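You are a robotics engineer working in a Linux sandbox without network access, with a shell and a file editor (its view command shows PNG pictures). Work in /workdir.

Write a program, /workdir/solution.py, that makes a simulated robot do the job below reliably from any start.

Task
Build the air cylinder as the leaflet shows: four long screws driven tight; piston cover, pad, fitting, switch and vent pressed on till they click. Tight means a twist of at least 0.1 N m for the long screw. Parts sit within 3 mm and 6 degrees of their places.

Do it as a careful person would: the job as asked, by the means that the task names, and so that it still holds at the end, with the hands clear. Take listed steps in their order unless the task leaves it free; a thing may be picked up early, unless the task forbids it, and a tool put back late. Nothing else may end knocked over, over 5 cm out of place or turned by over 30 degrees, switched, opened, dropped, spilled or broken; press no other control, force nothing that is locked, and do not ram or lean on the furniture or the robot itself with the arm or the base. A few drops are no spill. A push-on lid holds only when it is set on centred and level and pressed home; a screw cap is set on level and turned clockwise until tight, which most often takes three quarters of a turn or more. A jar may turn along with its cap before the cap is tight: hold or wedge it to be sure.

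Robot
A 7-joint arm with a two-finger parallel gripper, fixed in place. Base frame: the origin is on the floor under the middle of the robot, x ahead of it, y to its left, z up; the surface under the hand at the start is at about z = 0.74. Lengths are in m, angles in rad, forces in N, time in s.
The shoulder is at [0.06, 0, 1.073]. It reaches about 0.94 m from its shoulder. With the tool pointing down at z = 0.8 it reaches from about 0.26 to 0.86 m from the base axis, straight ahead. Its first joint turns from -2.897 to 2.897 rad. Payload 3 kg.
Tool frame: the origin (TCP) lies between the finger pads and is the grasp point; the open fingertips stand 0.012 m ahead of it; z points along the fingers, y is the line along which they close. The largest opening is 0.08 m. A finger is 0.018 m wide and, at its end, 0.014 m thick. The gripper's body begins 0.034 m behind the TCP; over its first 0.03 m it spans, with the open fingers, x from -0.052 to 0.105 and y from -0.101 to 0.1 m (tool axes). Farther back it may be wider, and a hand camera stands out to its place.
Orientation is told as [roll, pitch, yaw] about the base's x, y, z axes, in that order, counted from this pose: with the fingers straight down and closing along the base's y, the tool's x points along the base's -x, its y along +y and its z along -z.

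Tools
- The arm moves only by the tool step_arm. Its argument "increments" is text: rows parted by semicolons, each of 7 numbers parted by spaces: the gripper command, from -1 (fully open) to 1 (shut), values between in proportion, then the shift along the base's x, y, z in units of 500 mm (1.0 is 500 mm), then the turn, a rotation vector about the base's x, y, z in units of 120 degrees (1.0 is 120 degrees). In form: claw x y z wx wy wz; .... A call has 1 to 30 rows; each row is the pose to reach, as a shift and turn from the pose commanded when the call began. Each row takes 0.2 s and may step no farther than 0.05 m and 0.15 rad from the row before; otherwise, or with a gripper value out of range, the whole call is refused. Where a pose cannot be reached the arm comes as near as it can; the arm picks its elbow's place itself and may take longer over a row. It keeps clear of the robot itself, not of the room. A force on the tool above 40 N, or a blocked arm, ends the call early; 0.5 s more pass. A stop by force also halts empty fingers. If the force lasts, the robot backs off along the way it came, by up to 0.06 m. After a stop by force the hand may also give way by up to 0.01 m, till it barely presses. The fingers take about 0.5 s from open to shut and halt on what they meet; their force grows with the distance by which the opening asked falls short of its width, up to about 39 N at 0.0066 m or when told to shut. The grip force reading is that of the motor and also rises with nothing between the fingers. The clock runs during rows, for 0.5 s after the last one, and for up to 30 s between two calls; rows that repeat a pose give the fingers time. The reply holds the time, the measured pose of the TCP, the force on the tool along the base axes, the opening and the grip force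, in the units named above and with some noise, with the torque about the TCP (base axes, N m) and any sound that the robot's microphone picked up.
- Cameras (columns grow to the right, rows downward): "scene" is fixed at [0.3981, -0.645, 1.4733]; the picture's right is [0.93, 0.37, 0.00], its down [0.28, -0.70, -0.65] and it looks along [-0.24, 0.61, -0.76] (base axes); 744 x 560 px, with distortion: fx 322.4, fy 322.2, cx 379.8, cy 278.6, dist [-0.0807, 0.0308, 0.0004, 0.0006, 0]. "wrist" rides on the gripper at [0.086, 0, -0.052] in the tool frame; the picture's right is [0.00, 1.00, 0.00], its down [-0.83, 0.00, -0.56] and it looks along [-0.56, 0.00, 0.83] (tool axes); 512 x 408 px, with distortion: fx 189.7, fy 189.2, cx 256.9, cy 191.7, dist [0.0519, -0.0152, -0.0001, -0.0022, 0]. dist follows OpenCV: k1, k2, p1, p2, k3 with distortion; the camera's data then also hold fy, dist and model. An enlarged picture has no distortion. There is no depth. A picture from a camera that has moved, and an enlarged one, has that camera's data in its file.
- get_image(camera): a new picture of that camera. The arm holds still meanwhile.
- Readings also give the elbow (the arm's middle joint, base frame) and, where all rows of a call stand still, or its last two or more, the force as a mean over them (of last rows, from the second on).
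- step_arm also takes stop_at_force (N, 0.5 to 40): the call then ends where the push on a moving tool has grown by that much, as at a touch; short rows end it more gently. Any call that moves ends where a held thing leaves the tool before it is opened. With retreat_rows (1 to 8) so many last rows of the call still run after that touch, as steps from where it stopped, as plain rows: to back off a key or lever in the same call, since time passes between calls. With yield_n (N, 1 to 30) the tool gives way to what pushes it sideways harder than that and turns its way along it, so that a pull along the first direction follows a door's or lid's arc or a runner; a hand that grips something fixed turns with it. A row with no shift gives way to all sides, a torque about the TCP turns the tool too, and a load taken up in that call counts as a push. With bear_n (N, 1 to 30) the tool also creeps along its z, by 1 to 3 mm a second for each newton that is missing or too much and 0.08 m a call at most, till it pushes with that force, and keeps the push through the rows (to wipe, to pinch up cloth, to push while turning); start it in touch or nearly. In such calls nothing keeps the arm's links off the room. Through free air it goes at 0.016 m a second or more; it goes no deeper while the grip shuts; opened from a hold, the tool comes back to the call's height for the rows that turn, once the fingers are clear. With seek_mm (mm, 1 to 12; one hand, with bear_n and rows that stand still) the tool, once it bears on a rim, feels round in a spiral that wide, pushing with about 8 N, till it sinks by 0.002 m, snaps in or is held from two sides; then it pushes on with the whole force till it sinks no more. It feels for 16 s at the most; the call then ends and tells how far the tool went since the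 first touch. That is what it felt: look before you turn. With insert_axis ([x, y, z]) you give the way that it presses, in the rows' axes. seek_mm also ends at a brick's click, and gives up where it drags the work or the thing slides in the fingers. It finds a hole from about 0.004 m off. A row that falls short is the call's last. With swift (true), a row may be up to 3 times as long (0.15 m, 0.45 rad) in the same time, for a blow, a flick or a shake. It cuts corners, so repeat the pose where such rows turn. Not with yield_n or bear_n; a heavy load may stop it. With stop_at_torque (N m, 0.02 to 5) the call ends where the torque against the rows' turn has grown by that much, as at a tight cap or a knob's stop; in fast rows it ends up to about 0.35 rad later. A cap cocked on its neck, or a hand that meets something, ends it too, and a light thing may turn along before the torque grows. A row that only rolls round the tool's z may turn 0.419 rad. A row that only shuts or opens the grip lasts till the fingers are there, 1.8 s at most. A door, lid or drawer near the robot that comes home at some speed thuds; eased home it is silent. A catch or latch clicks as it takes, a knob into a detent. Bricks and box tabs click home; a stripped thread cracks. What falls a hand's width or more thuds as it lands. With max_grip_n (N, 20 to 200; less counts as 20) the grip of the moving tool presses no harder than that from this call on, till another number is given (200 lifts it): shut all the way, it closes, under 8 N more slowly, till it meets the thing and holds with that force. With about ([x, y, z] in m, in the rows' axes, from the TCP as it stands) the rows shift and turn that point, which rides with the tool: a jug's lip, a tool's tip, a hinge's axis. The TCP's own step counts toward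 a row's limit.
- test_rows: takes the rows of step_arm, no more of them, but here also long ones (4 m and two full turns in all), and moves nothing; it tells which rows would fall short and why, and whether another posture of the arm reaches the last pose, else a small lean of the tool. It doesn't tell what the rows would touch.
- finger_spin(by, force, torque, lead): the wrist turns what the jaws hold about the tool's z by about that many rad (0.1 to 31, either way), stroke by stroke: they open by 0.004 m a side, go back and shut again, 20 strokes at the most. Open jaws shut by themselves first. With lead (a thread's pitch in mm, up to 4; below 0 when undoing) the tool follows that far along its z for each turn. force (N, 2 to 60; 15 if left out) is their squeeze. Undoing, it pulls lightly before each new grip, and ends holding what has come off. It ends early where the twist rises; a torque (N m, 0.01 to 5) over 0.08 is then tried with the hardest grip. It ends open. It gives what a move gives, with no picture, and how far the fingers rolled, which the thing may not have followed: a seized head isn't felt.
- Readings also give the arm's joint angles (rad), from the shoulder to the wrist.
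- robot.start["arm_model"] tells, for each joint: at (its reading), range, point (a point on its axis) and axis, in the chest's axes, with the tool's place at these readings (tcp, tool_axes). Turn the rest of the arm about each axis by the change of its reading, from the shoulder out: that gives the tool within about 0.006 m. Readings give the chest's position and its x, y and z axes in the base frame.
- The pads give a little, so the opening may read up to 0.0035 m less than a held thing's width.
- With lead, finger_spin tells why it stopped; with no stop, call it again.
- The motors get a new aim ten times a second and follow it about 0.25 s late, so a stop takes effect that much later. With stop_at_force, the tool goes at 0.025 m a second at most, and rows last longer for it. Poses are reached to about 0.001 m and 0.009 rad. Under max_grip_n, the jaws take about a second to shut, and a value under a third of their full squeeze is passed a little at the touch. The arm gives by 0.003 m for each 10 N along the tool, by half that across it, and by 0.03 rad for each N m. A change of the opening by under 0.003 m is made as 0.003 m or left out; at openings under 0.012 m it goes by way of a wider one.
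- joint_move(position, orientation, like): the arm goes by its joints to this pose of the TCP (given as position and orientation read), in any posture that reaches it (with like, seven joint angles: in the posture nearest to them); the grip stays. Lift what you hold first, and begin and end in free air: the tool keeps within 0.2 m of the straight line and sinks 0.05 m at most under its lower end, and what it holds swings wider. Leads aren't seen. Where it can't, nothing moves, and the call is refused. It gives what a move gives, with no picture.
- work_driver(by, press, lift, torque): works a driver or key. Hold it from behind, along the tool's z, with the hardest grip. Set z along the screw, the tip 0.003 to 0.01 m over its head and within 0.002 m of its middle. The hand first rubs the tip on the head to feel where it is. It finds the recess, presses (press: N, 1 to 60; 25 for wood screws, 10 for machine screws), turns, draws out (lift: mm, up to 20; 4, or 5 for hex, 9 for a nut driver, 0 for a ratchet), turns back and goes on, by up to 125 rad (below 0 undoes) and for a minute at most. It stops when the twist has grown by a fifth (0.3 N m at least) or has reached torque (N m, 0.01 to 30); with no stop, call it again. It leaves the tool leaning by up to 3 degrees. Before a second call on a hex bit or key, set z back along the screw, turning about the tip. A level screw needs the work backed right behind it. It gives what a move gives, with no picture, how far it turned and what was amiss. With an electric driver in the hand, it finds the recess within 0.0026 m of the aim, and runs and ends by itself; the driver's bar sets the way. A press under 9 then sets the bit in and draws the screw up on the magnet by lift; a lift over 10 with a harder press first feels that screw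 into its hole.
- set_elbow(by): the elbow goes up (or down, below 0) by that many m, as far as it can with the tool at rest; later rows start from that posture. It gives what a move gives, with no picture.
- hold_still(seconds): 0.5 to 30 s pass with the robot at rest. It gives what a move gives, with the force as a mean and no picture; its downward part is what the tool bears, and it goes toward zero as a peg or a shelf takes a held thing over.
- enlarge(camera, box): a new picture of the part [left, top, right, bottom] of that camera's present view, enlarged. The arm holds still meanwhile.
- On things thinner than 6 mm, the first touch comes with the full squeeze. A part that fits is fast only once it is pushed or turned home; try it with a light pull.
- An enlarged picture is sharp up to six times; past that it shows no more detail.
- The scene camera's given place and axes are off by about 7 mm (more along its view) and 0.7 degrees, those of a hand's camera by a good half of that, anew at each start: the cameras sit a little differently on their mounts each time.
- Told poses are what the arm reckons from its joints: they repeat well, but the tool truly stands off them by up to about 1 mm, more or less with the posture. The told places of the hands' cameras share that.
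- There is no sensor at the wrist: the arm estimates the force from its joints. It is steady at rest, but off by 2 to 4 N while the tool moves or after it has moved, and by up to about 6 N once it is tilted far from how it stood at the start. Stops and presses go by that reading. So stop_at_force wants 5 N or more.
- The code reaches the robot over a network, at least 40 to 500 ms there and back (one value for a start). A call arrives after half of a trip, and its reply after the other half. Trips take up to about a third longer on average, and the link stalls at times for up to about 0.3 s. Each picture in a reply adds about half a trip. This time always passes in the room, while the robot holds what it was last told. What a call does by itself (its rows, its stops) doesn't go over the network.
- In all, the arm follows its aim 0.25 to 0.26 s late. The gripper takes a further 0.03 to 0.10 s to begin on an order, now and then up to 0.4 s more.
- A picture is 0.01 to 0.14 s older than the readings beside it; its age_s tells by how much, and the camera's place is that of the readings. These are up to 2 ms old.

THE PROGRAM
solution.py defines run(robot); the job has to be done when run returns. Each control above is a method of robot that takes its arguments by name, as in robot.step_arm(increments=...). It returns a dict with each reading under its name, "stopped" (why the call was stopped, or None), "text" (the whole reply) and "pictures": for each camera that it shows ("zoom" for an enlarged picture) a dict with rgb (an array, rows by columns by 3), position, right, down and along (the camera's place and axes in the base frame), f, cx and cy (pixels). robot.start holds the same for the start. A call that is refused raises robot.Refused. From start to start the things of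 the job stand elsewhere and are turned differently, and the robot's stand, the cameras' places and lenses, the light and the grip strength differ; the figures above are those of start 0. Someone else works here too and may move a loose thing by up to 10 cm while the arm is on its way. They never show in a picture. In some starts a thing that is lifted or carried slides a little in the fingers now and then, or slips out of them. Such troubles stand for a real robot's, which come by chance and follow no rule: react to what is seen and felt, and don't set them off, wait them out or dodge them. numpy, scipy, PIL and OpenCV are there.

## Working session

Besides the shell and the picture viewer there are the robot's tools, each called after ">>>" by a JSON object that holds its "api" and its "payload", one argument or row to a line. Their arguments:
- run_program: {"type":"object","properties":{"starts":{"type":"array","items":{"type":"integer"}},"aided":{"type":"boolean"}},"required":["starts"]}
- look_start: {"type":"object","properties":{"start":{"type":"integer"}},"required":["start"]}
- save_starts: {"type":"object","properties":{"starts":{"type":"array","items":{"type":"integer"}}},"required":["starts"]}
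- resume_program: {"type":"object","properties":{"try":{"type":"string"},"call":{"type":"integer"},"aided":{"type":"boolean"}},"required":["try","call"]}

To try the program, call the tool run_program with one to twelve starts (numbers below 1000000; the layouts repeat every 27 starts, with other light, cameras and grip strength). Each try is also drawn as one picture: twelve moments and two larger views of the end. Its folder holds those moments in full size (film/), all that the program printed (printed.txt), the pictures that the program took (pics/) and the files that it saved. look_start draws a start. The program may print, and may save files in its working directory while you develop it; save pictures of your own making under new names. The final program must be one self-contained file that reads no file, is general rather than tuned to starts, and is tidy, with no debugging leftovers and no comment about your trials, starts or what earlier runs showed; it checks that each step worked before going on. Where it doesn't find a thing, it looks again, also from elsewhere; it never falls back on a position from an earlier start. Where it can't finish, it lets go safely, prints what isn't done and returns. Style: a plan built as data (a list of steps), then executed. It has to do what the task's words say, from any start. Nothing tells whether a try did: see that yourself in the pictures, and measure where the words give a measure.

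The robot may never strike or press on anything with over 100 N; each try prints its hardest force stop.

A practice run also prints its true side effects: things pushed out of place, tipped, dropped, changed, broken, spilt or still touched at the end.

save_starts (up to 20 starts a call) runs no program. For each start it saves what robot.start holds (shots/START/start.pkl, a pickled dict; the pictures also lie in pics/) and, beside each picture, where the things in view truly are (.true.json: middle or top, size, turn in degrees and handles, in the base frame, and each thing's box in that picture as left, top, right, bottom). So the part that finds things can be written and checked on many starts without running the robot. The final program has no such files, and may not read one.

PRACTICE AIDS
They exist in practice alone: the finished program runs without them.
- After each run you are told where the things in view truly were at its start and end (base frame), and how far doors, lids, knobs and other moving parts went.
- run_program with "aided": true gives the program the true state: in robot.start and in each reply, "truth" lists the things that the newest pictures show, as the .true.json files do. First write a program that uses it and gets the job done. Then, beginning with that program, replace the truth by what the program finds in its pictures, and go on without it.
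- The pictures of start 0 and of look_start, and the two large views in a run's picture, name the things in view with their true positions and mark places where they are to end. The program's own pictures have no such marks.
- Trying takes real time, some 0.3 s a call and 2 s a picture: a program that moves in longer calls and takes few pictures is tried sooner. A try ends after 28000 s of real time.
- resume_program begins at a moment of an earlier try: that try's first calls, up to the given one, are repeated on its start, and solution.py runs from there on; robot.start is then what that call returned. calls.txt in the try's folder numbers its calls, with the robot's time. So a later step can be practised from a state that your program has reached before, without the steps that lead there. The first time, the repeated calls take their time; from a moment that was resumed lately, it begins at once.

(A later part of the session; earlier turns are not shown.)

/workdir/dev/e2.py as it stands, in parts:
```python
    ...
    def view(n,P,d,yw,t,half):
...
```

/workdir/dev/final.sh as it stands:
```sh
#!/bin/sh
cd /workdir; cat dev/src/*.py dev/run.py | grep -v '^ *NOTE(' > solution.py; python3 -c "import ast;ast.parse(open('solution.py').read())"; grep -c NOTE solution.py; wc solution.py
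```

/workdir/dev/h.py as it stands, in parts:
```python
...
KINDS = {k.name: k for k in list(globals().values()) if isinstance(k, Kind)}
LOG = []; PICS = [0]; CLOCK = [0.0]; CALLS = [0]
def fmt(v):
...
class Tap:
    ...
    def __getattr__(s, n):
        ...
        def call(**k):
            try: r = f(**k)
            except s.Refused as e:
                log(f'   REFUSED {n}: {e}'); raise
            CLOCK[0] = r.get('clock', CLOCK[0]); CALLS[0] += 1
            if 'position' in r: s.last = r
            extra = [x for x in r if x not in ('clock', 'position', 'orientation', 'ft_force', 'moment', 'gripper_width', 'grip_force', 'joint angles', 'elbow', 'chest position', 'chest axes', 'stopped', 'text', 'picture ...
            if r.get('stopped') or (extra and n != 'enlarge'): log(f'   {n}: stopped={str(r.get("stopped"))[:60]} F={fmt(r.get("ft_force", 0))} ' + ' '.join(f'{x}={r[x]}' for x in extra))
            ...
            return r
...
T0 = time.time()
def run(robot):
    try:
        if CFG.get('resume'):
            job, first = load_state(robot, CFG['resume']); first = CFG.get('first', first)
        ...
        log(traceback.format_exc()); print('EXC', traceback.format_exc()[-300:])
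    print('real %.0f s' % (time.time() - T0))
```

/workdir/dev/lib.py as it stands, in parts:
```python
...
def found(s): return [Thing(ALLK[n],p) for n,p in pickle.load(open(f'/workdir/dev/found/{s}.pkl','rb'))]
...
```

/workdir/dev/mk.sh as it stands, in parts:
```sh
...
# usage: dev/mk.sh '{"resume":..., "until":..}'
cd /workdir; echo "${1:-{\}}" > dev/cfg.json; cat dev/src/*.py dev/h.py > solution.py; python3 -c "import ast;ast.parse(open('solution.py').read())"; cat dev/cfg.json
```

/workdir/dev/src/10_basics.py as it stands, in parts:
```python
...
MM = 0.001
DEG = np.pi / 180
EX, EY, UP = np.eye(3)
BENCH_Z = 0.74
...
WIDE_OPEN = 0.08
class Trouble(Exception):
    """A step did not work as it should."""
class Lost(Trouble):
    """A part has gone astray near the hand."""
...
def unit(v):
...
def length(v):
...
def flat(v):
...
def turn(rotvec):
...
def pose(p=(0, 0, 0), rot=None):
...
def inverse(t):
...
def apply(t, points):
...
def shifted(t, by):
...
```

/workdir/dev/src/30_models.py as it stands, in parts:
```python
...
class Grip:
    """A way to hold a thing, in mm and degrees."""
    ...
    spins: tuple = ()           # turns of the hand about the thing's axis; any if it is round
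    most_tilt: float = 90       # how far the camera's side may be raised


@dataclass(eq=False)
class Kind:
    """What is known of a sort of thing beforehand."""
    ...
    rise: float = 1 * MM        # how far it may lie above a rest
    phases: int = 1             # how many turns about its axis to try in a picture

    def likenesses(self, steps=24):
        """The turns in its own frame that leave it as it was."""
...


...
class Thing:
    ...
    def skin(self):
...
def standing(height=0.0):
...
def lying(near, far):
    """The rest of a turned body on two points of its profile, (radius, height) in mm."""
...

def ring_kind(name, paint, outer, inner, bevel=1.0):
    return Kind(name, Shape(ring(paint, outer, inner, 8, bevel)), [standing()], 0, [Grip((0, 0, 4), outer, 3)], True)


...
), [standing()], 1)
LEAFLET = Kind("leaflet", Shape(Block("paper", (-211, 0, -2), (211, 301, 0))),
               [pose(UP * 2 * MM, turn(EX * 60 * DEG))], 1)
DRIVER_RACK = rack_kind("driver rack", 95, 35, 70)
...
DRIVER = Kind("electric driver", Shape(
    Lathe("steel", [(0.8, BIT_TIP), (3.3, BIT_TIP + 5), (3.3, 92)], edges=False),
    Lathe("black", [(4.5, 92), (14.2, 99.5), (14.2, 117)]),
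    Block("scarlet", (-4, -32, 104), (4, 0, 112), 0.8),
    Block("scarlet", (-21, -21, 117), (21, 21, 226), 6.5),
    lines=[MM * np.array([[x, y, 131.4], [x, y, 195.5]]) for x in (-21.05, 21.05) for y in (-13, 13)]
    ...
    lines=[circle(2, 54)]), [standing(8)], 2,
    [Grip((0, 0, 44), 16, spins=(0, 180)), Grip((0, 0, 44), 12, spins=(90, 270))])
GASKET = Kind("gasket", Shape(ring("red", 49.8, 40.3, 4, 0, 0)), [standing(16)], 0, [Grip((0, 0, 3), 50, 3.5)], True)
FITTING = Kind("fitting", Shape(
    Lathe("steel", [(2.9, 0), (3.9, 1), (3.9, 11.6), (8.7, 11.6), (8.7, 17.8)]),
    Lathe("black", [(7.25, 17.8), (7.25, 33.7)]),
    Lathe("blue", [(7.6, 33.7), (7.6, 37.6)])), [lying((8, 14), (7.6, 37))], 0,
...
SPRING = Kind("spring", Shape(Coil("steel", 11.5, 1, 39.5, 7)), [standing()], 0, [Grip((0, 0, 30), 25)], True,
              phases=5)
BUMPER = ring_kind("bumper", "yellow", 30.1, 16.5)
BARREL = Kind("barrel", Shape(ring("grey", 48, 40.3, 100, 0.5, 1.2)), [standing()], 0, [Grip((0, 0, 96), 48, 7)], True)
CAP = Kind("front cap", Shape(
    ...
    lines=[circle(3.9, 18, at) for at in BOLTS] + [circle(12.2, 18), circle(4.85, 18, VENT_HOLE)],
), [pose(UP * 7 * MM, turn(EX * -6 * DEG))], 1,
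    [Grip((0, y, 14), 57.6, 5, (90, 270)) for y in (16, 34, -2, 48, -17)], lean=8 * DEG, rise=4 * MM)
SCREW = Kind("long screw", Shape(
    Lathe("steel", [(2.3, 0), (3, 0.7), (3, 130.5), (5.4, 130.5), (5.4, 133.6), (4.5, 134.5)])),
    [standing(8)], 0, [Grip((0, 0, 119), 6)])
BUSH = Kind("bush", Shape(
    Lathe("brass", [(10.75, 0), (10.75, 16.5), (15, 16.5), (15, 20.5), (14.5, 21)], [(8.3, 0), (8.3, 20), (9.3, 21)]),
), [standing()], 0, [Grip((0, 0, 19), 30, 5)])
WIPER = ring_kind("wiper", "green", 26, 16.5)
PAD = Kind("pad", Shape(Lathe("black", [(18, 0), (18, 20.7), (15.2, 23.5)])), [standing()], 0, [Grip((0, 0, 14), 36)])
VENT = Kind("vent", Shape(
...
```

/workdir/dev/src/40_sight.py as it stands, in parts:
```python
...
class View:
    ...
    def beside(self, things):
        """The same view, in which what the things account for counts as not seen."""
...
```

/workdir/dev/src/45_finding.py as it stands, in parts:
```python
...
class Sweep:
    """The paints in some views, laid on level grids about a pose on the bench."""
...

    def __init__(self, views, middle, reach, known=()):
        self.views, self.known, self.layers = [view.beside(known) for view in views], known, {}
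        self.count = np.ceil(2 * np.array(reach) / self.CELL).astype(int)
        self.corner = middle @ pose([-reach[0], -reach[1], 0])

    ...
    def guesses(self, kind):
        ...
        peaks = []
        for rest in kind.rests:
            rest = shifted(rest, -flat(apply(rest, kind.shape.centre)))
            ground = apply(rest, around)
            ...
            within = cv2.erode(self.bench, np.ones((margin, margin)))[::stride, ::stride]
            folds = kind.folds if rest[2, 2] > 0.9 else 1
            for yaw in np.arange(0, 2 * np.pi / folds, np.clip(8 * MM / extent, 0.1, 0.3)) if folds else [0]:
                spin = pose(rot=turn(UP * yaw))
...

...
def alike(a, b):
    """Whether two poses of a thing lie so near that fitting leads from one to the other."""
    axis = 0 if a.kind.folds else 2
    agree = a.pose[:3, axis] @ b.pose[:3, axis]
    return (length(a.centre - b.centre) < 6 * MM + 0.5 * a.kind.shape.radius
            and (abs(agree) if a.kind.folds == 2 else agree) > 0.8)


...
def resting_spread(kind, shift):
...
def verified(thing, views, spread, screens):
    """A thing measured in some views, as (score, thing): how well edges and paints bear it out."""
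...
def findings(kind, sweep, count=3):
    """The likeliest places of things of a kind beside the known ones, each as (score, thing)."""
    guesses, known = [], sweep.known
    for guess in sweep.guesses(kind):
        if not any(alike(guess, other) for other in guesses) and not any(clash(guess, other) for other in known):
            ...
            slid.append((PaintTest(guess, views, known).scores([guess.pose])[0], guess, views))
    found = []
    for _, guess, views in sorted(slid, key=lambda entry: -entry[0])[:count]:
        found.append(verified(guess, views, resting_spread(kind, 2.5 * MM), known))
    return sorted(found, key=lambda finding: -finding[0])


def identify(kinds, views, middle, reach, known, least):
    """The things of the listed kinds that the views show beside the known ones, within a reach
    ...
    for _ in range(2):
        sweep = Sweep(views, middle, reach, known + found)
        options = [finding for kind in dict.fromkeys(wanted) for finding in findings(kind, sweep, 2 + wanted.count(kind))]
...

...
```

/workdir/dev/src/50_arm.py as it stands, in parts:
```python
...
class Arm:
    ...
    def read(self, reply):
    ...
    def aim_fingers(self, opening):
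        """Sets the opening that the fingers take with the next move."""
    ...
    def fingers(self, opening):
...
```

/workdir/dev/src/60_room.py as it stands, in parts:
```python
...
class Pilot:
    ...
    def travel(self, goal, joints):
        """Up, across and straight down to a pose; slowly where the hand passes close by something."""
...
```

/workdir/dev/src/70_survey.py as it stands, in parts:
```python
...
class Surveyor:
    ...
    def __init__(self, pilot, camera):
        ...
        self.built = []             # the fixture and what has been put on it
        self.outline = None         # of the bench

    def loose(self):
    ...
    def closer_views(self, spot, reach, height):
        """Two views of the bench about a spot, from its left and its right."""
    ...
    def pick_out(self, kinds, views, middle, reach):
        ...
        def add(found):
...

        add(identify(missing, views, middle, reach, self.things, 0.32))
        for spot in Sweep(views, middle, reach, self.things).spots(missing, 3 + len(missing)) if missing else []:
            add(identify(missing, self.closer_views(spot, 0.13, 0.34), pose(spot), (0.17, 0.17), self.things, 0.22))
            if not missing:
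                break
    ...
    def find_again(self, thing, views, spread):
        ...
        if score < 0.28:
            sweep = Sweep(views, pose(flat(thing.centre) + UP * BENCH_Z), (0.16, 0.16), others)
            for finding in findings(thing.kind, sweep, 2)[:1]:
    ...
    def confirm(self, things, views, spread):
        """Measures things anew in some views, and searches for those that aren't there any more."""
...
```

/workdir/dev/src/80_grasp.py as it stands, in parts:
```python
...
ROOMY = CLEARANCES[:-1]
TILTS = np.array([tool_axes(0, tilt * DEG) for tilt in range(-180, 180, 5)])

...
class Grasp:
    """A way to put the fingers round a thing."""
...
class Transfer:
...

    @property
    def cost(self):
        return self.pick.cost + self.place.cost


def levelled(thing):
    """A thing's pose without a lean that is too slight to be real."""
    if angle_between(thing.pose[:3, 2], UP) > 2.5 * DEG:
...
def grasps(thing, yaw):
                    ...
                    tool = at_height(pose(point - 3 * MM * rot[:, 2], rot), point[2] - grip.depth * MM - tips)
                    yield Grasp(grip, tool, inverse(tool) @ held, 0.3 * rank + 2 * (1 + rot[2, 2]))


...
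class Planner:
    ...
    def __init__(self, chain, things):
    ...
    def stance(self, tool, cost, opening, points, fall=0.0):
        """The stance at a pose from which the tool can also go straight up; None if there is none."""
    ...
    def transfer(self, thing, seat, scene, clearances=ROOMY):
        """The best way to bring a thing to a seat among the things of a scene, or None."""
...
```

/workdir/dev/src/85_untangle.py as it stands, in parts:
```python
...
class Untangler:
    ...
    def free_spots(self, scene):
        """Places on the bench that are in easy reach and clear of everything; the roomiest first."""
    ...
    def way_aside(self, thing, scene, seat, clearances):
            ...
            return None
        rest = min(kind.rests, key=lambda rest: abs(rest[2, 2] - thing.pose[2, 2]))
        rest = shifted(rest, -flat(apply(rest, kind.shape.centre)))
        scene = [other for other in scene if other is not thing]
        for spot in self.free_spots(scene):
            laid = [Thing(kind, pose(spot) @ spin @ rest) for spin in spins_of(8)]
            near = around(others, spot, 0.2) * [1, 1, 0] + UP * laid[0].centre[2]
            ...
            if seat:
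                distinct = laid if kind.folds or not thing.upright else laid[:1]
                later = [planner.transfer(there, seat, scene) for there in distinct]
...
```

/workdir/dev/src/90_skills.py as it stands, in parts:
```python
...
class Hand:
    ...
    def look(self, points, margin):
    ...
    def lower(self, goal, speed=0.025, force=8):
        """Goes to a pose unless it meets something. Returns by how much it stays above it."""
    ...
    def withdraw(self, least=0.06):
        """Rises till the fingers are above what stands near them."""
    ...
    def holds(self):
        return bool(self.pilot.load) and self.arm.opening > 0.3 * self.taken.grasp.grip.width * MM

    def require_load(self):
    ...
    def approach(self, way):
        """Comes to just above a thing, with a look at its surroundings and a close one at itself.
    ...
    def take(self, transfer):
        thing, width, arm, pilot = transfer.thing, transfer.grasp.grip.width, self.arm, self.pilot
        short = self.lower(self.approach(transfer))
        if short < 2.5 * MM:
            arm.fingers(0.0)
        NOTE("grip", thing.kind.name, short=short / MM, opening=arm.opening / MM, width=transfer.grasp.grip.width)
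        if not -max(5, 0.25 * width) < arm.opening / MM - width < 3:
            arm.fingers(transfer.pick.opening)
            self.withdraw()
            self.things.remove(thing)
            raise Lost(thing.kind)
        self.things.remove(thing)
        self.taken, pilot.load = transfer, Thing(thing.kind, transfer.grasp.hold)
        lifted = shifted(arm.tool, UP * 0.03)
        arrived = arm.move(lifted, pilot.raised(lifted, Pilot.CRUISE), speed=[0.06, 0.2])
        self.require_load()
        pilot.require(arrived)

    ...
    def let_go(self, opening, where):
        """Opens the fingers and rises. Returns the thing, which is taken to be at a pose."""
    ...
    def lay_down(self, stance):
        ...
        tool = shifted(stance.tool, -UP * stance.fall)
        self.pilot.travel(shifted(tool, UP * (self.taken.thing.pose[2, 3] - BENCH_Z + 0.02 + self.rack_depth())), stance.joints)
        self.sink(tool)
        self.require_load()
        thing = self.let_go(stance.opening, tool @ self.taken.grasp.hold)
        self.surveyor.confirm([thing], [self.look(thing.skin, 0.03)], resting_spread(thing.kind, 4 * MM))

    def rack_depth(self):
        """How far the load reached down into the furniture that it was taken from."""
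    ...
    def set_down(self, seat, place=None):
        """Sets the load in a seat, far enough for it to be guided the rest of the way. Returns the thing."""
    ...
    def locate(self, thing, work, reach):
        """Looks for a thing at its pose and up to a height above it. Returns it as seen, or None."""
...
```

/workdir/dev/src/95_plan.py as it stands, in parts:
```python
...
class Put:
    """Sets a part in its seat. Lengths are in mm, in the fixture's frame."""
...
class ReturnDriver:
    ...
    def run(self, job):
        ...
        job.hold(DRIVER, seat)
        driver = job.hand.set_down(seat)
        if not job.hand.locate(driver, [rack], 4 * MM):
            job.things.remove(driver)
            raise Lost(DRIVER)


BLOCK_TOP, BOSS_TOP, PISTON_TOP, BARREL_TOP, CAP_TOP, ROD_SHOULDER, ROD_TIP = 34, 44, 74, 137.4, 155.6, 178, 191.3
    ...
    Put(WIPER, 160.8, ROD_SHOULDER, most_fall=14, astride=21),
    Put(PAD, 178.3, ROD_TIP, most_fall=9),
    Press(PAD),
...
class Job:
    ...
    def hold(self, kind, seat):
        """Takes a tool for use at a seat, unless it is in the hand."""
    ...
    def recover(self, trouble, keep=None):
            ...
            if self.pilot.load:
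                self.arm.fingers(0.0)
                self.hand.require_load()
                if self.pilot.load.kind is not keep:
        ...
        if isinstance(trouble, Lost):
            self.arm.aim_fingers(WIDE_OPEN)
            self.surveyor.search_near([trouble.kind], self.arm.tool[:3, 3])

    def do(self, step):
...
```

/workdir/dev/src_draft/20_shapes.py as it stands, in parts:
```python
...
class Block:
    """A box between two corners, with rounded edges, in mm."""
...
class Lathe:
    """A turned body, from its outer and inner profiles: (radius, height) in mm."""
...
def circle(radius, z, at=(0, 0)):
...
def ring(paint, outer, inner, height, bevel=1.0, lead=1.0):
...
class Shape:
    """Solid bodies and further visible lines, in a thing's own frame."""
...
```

View /workdir/dev/show.png

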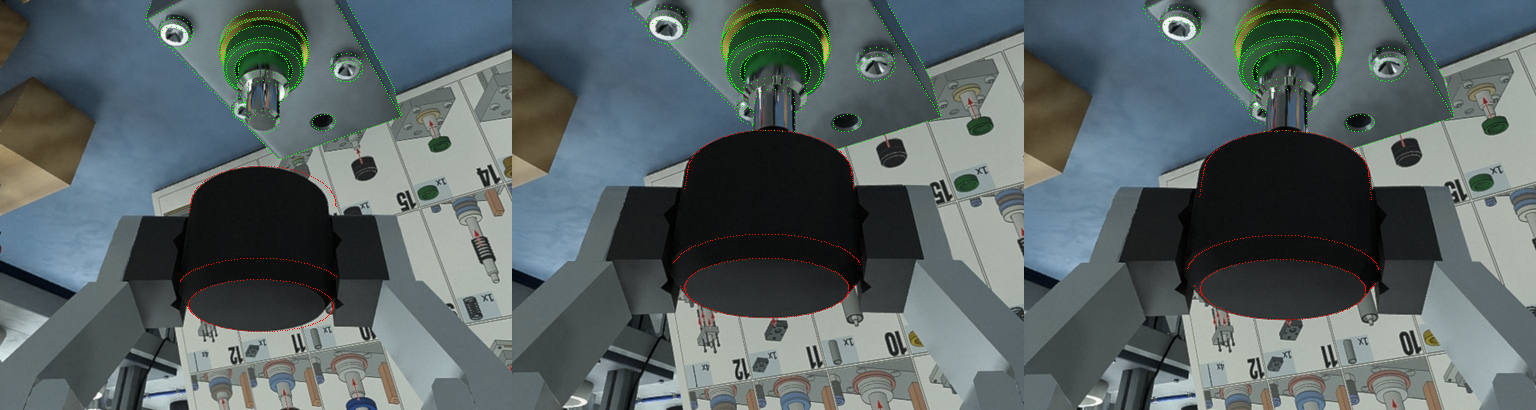

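```bash
cd /workdir && python3 - <<'EOF'
def sub(f,a,b,n=1):
    p='dev/src/'+f; s=open(p).read(); assert s.count(a)>=1,(f,a); open(p,'w').write(s.replace(a,b,n))
# ---- models
sub('30_models.py','''    most_tilt: float = 90       # how far the camera's side may be raised
''','''    most_tilt: float = 90       # how far the camera's side may be raised
    closed: float = 0           # the opening to ask for; a soft thing keeps its shape in a light grip
''')
sub('30_models.py','''    phases: int = 1             # how many turns about its axis to try in a picture
''','''    phases: int = 1             # how many turns about its axis to try in a picture
    tumbles: tuple = ()         # further ways in which it may lie after a fall
''')
sub('30_models.py','''    @property
    def yaw(self):''','''    @property
    def tumbled(self):
        ups = [self.pose[2, 2], -self.pose[2, 2]][:1 + self.kind.flips]
        return all(abs(rest[2, 2] - up) > 0.5 for rest, up in product(self.kind.rests, ups))

    @property
    def yaw(self):''')
sub('30_models.py','''def ring_kind(name, paint, outer, inner, bevel=1.0):
    return Kind(name, Shape(ring(paint, outer, inner, 8, bevel)), [standing()], 0, [Grip((0, 0, 4), outer, 3)], True)
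''','''def tipped(axis, degrees, height):
    """The rest of a thing that has tipped about an axis, with its origin at a height in mm."""
    return pose(UP * height * MM, turn(axis * degrees * DEG))


def ring_kind(name, paint, outer, inner, bevel=1.0):
    return Kind(name, Shape(ring(paint, outer, inner, 8, bevel)), [standing()], 0, [Grip((0, 0, 4), outer, 3)], True,
                tumbles=[tipped(EY, 90, outer / 2)])
''')
sub('30_models.py','''Grip((0, 0, 44), 12, spins=(90, 270))])''','''Grip((0, 0, 44), 12, spins=(90, 270))],
    tumbles=[tipped(EY, 90, 6), tipped(EX, 90, 8)])''')
sub('30_models.py','''[standing(16)], 0, [Grip((0, 0, 3), 50, 3.5)], True)''','''[standing(16)], 0,
              [Grip((0, 0, 3), 50, 3.5), Grip((0, 0, 4), 50, 3)], True, tumbles=[standing()])''')
sub('30_models.py','''              phases=5)''','''              phases=5, tumbles=[tipped(EY, 90, 12.5)])''')
sub('30_models.py','''[standing()], 0, [Grip((0, 0, 96), 48, 7)], True)''','''[standing()], 0,
              [Grip((0, 0, 96), 48, 7), Grip((0, 0, 80), 48)], True, tumbles=[tipped(EY, 90, 24)])''')
sub('30_models.py','''), [pose(UP * 7 * MM, turn(EX * -6 * DEG))], 1,''','''), [tipped(EX, -6, 7)], 1,''')
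sub('30_models.py','''lean=8 * DEG, rise=4 * MM)''','''lean=8 * DEG, rise=4 * MM,
    tumbles=[tipped(EY, 180, 18), tipped(EX, 90, 28.8), tipped(EX, -90, 59.6)])''')
sub('30_models.py','''    [standing(8)], 0, [Grip((0, 0, 119), 6)])''','''    [standing(8)], 0, [Grip((0, 0, 119), 6)], tumbles=[lying((3, 0.7), (5.4, 132))])''')
sub('30_models.py','''), [standing()], 0, [Grip((0, 0, 19), 30, 5)])''','''), [standing()], 0, [Grip((0, 0, 19), 30, 5), Grip((0, 0, 6), 21.5)],
    tumbles=[lying((10.75, 0), (15, 16.5)), tipped(EY, 180, 21)])''')
sub('30_models.py','''PAD = Kind("pad", Shape(Lathe("black", [(18, 0), (18, 20.7), (15.2, 23.5)])), [standing()], 0, [Grip((0, 0, 14), 36)])''',
'''PAD = Kind("pad", Shape(Lathe("black", [(18, 0), (18, 20.7), (15.2, 23.5)]), lines=[circle(5.5, 0)]), [standing()], 0,
           [Grip((0, 0, 14), 36, closed=32)], tumbles=[tipped(EY, 90, 18), tipped(EY, 180, 23.5)])''')
sub('30_models.py','''(8.7, 11.6), (8.7, 17.8)]),
    Lathe("black", [(7.25, 17.8),''','''(8.7, 11.6), (8.7, 18.2)]),
    Lathe("black", [(7.25, 18.2),''')
sub('30_models.py','[pose(UP * 2 * MM, turn(EX * 60 * DEG))], 1)','[tipped(EX, 60, 2)], 1)')
sub('30_models.py','''Block("paper", (-211, 0, -2), (211, 301, 0))),
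               [tipped''','''Block("paper", (-211, 0, -2), (211, 301, 0))), [tipped''')

# ---- finding
sub('45_finding.py','''    def __init__(self, views, middle, reach, known=()):
        self.views, self.known, self.layers = [view.beside(known) for view in views], known, {}
''','''    def __init__(self, views, middle, reach, known=(), fallen=()):
        self.views, self.known, self.fallen, self.layers = [view.beside(known) for view in views], known, fallen, {}
''')
sub('45_finding.py','''        for rest in kind.rests:
''','''        for rest in [*kind.rests, *(kind.tumbles if kind in self.fallen else ())]:
''')
sub('45_finding.py','''            folds = kind.folds if rest[2, 2] > 0.9 else 1
''','''            folds = kind.folds if abs(rest[2, 2]) > 0.9 else 1
''')
sub('45_finding.py','''    axis = 0 if a.kind.folds else 2
    agree = a.pose[:3, axis] @ b.pose[:3, axis]
    return (length(a.centre - b.centre) < 6 * MM + 0.5 * a.kind.shape.radius
            and (abs(agree) if a.kind.folds == 2 else agree) > 0.8)
''','''    across, _, along = (a.pose[:3, :3] * b.pose[:3, :3]).sum(0)
    return (length(a.centre - b.centre) < 6 * MM + 0.5 * a.kind.shape.radius
            and (abs(along) if a.kind.flips else along) > 0.8 and [1, across, abs(across)][a.kind.folds] > 0.8)
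''')
sub('45_finding.py','''    found = []
    for _, guess, views in sorted(slid, key=lambda entry: -entry[0])[:count]:
        found.append(verified(guess, views, resting_spread(kind, 2.5 * MM), known))
''','''    found = []
    for _, guess, views in sorted(slid, key=lambda entry: -entry[0])[:count]:
        score, thing = verified(guess, views, resting_spread(kind, 2.5 * MM), known)
        found.append((score * (0.9 if thing.tumbled else 1), thing))
''')
sub('45_finding.py','''    guesses, known = [], sweep.known
''','''    guesses, known, count = [], sweep.known, count + len(kind.tumbles) * (kind in sweep.fallen)
''')
sub('45_finding.py','def identify(kinds, views, middle, reach, known, least):','def identify(kinds, views, middle, reach, known, fallen, least):')
sub('45_finding.py','sweep = Sweep(views, middle, reach, known + found)','sweep = Sweep(views, middle, reach, known + found, fallen)')
sub('70_survey.py','''        self.outline = None         # of the bench
''','''        self.fallen = set()         # the kinds of which a thing may have fallen over
        self.outline = None         # of the bench
''')
sub('70_survey.py','self.things, 0.32))','self.things, self.fallen, 0.32))')
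sub('70_survey.py','''            add(identify(missing, self.closer_views(spot, 0.13, 0.34), pose(spot), (0.17, 0.17), self.things, 0.22))
''','''            close = self.closer_views(spot, 0.13, 0.34)
            add(identify(missing, close, pose(spot), (0.17, 0.17), self.things, self.fallen, 0.22))
''')
sub('70_survey.py','(0.16, 0.16), others)','(0.16, 0.16), others, self.fallen)')

# ---- grasp
sub('80_grasp.py','''                    yield Grasp(grip, tool, inverse(tool) @ held, 0.3 * rank + 2 * (1 + rot[2, 2]))
''','''                    hold = inverse(tool) @ held
                    end_on = not thing.upright and abs(hold[:3, 2] @ SIGHT_LINE) > 0.92
                    yield Grasp(grip, tool, hold, 0.3 * rank + 2 * (1 + rot[2, 2]) + end_on)
''')
sub('80_grasp.py','''TILTS = np''','''SIGHT_LINE = unit(np.array([-86.0, 0, 55]))     # from the camera to the fingers, in the tool's frame
TILTS = np''')
sub('85_untangle.py','''        rest = min(kind.rests, key=lambda rest: abs(rest[2, 2] - thing.pose[2, 2]))
        rest = shifted(rest, -flat(apply(rest, kind.shape.centre)))
        scene = [other for other in scene if other is not thing]
        for spot in self.free_spots(scene):
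''','''        rests = sorted(kind.rests, key=lambda rest: abs(rest[2, 2] - thing.pose[2, 2]))[:1]
        rests = [shifted(rest, -flat(apply(rest, kind.shape.centre))) for rest in rests + list(kind.tumbles) * thing.tumbled
                 if Thing(kind, rest).skin[:, 2].min() < 2 * MM]
        scene = [other for other in scene if other is not thing]
        for spot, rest in product(self.free_spots(scene), rests):
''')
sub('85_untangle.py','distinct = laid if kind.folds or not thing.upright else laid[:1]','distinct = laid if kind.folds or abs(rest[2, 2]) < 0.7 else laid[:1]')

# ---- skills
sub('90_skills.py','''        return bool(self.pilot.load) and self.arm.opening > 0.3 * self.taken.grasp.grip.width * MM
''','''        grip = self.taken.grasp.grip
        return self.arm.opening / MM > 0.3 * grip.width + 0.7 * grip.closed
''')
sub('90_skills.py','''        thing, width, arm, pilot = transfer.thing, transfer.grasp.grip.width, self.arm, self.pilot
        short = self.lower(self.approach(transfer))
        if short < 2.5 * MM:
            arm.fingers(0.0)
''','''        thing, grip, arm, pilot = transfer.thing, transfer.grasp.grip, self.arm, self.pilot
        short = self.lower(self.approach(transfer))
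        if short < 2.5 * MM:
            arm.fingers(grip.closed * MM)
''')
sub('90_skills.py','''        if not -max(5, 0.25 * width) < arm.opening / MM - width < 3:
            arm.fingers(transfer.pick.opening)
            self.withdraw()
            self.things.remove(thing)
            raise Lost(thing.kind)
        self.things.remove(thing)
        self.taken, pilot.load = transfer, Thing(thing.kind, transfer.grasp.hold)
''','''        self.things.remove(thing)
        self.taken = transfer
        if not (self.holds() and -5 < arm.opening / MM - grip.width < 3):
            arm.fingers(transfer.pick.opening)
            self.withdraw()
            raise Lost(thing.kind)
        pilot.load = Thing(thing.kind, transfer.grasp.hold)
''')
sub('90_skills.py','''        self.withdraw()
        self.surveyor.confirm([thing], [self.look(thing.skin, 0.06)], resting_spread(thing.kind, 6 * MM))
''','''        self.withdraw()
        self.look_after(thing, 6 * MM)

    def look_after(self, thing, doubt):
        """Looks where a thing has come to rest."""
        self.surveyor.confirm([thing], [self.look(thing.skin, 10 * doubt)], resting_spread(thing.kind, doubt))
''')
sub('90_skills.py','''        thing = self.let_go(stance.opening, tool @ self.taken.grasp.hold)
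        self.surveyor.confirm([thing], [self.look(thing.skin, 0.03)], resting_spread(thing.kind, 4 * MM))
''','''        self.look_after(self.let_go(stance.opening, tool @ self.taken.grasp.hold), 4 * MM)
''')
sub('90_skills.py','''        self.pilot.travel(shifted(tool, UP * (self.taken.thing.pose[2, 3] - BENCH_Z + 0.02 + self.rack_depth())), stance.joints)
''','''        self.pilot.travel(shifted(tool, UP * (0.025 + self.rack_depth())), stance.joints)
''')

# ---- plan
sub('95_plan.py','''        driver = job.hand.set_down(seat)
        if not job.hand.locate(driver, [rack], 4 * MM):
            job.things.remove(driver)
            raise Lost(DRIVER)
''','''        driver = job.hand.set_down(seat)
        job.hand.look_after(driver, 2 * MM)
        if driver not in job.things or length(driver.pose[:3, 3] - job.driver_home[:3, 3]) > 10 * MM:
            raise Trouble("the driver is not in its rack")
''')
sub('95_plan.py','''                self.arm.fingers(0.0)
''','''                self.arm.fingers(self.hand.taken.grasp.grip.closed * MM)
''')
sub('95_plan.py','''            self.arm.aim_fingers(WIDE_OPEN)
            self.surveyor.search_near''','''            self.arm.aim_fingers(WIDE_OPEN)
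            self.surveyor.fallen.add(trouble.kind)
            self.surveyor.search_near''')
sub('95_plan.py','Put(PAD, 178.3, ROD_TIP, most_fall=9)','Put(PAD, 178.3, ROD_TIP, most_fall=9, firm=True)')
s=open('dev/h.py').read()
s=s.replace("            try: r = f(**k)\n","            t0 = time.time()\n            try: r = f(**k); TIMES[n] = np.add(TIMES.get(n, 0), [1, time.time() - t0])\n").replace("LOG = [];","TIMES = {}; LOG = [];").replace("    print('real %.0f s' % (time.time() - T0))","    print('real %.0f s' % (time.time() - T0), {k: v.round().tolist() for k, v in TIMES.items()}, 'cpu %.0f' % time.process_time())")
open('dev/h.py','w').write(s)
EOF
grep -n "alike\|identify(" dev/src/*.py dev/*.py | cut -c1-150; sed -n '/^class Put/,/^class Press/p' dev/src/95_plan.py
```

```text
dev/src/45_finding.py:158:def alike(a, b):
dev/src/45_finding.py:187:        if not any(alike(guess, other) for other in guesses) and not any(clash(guess, other) for other in known):
dev/src/45_finding.py:204:def identify(kinds, views, middle, reach, known, fallen, least):
dev/src/70_survey.py:104:        add(identify(missing, views, middle, reach, self.things, self.fallen, 0.32))
dev/src/70_survey.py:107:            add(identify(missing, close, pose(spot), (0.17, 0.17), self.things, self.fallen, 0.22))
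dev/d2.py:5:    furn=identify(list(FURNITURE),*sw,known,.32); known+=furn
dev/d2.py:9:    parts=identify(LOOSE,*sw,known,.32); known+=parts
class Put:
    """Sets a part in its seat. Lengths are in mm, in the fixture's frame."""
    kind: Kind
    height: float               # of the seat
    mouth: float                # the height of the rim or pin that guides the part
    most_fall: float            # how far it may slide down by itself
    astride: float = 0          # the opening at which the fingertips bear on its top
    at: tuple = (0, 0)
    firm: bool = False          # the mouth bears being felt for

    def __str__(self):
        return f"put the {self.kind.name} in its place"

    def seat(self, job):
        seated = job.frame() @ pose(np.r_[self.at, self.height] * MM)
        return Seat([seated @ likeness for likeness in self.kind.likenesses()], self.most_fall * MM,
                    job.frame()[2, 3] + self.mouth * MM, tuple(job.surveyor.built), self.firm)

    def run(self, job):
        seat = self.seat(job)
        job.surveyor.at_hand(self.kind)
        transfer = (job.clear_way(self.kind, seat)
                    or job.planner.best_transfer(job.parts(self.kind), seat, job.things, CLEARANCES))
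        if not transfer:
            raise Trouble(f"the hand cannot get at the {self.kind.name}")
        NOTE("plan", self.kind.name, cost=(transfer.pick.cost, transfer.place.cost), fall=transfer.place.fall / MM, tilt=[np.arctan2(T[2, 0], -T[2, 2]) / DEG for T in (transfer.pick.tool, transfer.place.tool)])
        job.arm.sounds = ""
        job.hand.take(transfer)
        thing = job.hand.set_down(seat, transfer.place)
        self.check(job, thing, seat)
        job.surveyor.built.append(thing)

    def check(self, job, thing, seat):
        """Makes sure that the part has gone all the way down; one that hangs is pushed on."""
        hand = job.hand
        seen = hand.locate(thing, seat.work, 12 * MM)
        if seen and length(seen.centre - thing.centre) < 3 * MM and angle_between(seen.pose[:3, 2], UP) < 4 * DEG:
            thing.pose = nudged(thing.pose, np.r_[np.zeros(5), wrap(seen.yaw - thing.yaw)])
            return
        reach = seat.mouth + 15 * MM - thing.pose[2, 3]
        height = hand.touch(thing, self.astride * MM, reach)
        hand.withdraw()
        if abs(height) > 3 * MM:
            seen = height > 0 and hand.locate(thing, seat.work, reach)
            if not seen:
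                job.things.remove(thing)
                raise Lost(thing.kind)
            thing.pose = seen.pose
            raise Trouble(f"the {thing.kind.name} is stuck above its seat")


@dataclass
class Press:
```

```bash
cd /workdir && ls dev dev/src && wc -l dev/src/* && cat dev/mk.sh dev/final.sh dev/run.py
```

```text
dev:
base.py
cal1.py
cal2.py
cal3.py
cal4.py
cal5.py
cal6.py
cfg.json
col1.py
d1.py
d2.py
d3.py
e1.py
e2.py
e3.py
e4.py
eye4.pkl
final.sh
found
h.py
hand.py
leaf.png
lib.py
m0.png
m12.png
m6.png
mk.sh
mont.py
p1.out
p1.py
p2.py
p3.py
rect.py
run.py
show.png
show.py
show2.png
src
src_draft
stitch.py
sv.py
t.py
tr.py
v.py
x1.py
x2.py
x3.py
x4.py

dev/src:
10_basics.py
20_shapes.py
30_models.py
40_sight.py
45_finding.py
50_arm.py
60_room.py
70_survey.py
80_grasp.py
85_untangle.py
90_skills.py
95_plan.py
   125 dev/src/10_basics.py
   178 dev/src/20_shapes.py
   201 dev/src/30_models.py
   227 dev/src/40_sight.py
   224 dev/src/45_finding.py
   221 dev/src/50_arm.py
   133 dev/src/60_room.py
   176 dev/src/70_survey.py
   202 dev/src/80_grasp.py
   144 dev/src/85_untangle.py
   274 dev/src/90_skills.py
   257 dev/src/95_plan.py
  2362 total
#!/bin/sh
# usage: dev/mk.sh '{"resume":..., "until":..}'
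cd /workdir; echo "${1:-{\}}" > dev/cfg.json; cat dev/src/*.py dev/h.py > solution.py; python3 -c "import ast;ast.parse(open('solution.py').read())"; cat dev/cfg.json
#!/bin/sh
cd /workdir; cat dev/src/*.py dev/run.py | grep -v '^ *NOTE(' > solution.py; python3 -c "import ast;ast.parse(open('solution.py').read())"; grep -c NOTE solution.py; wc solution.py


def run(robot):
    job, steps = Job(robot), list(PLAN)
    try:
        while steps:
            job.do(steps[0])
            steps.pop(0)
    except (Trouble, robot.Refused) as trouble:
        print(f"Stopped: {trouble}. Not done: {'; '.join(map(str, steps))}.")
    job.finish()
    if not steps:
        print("The air cylinder is built.")
```

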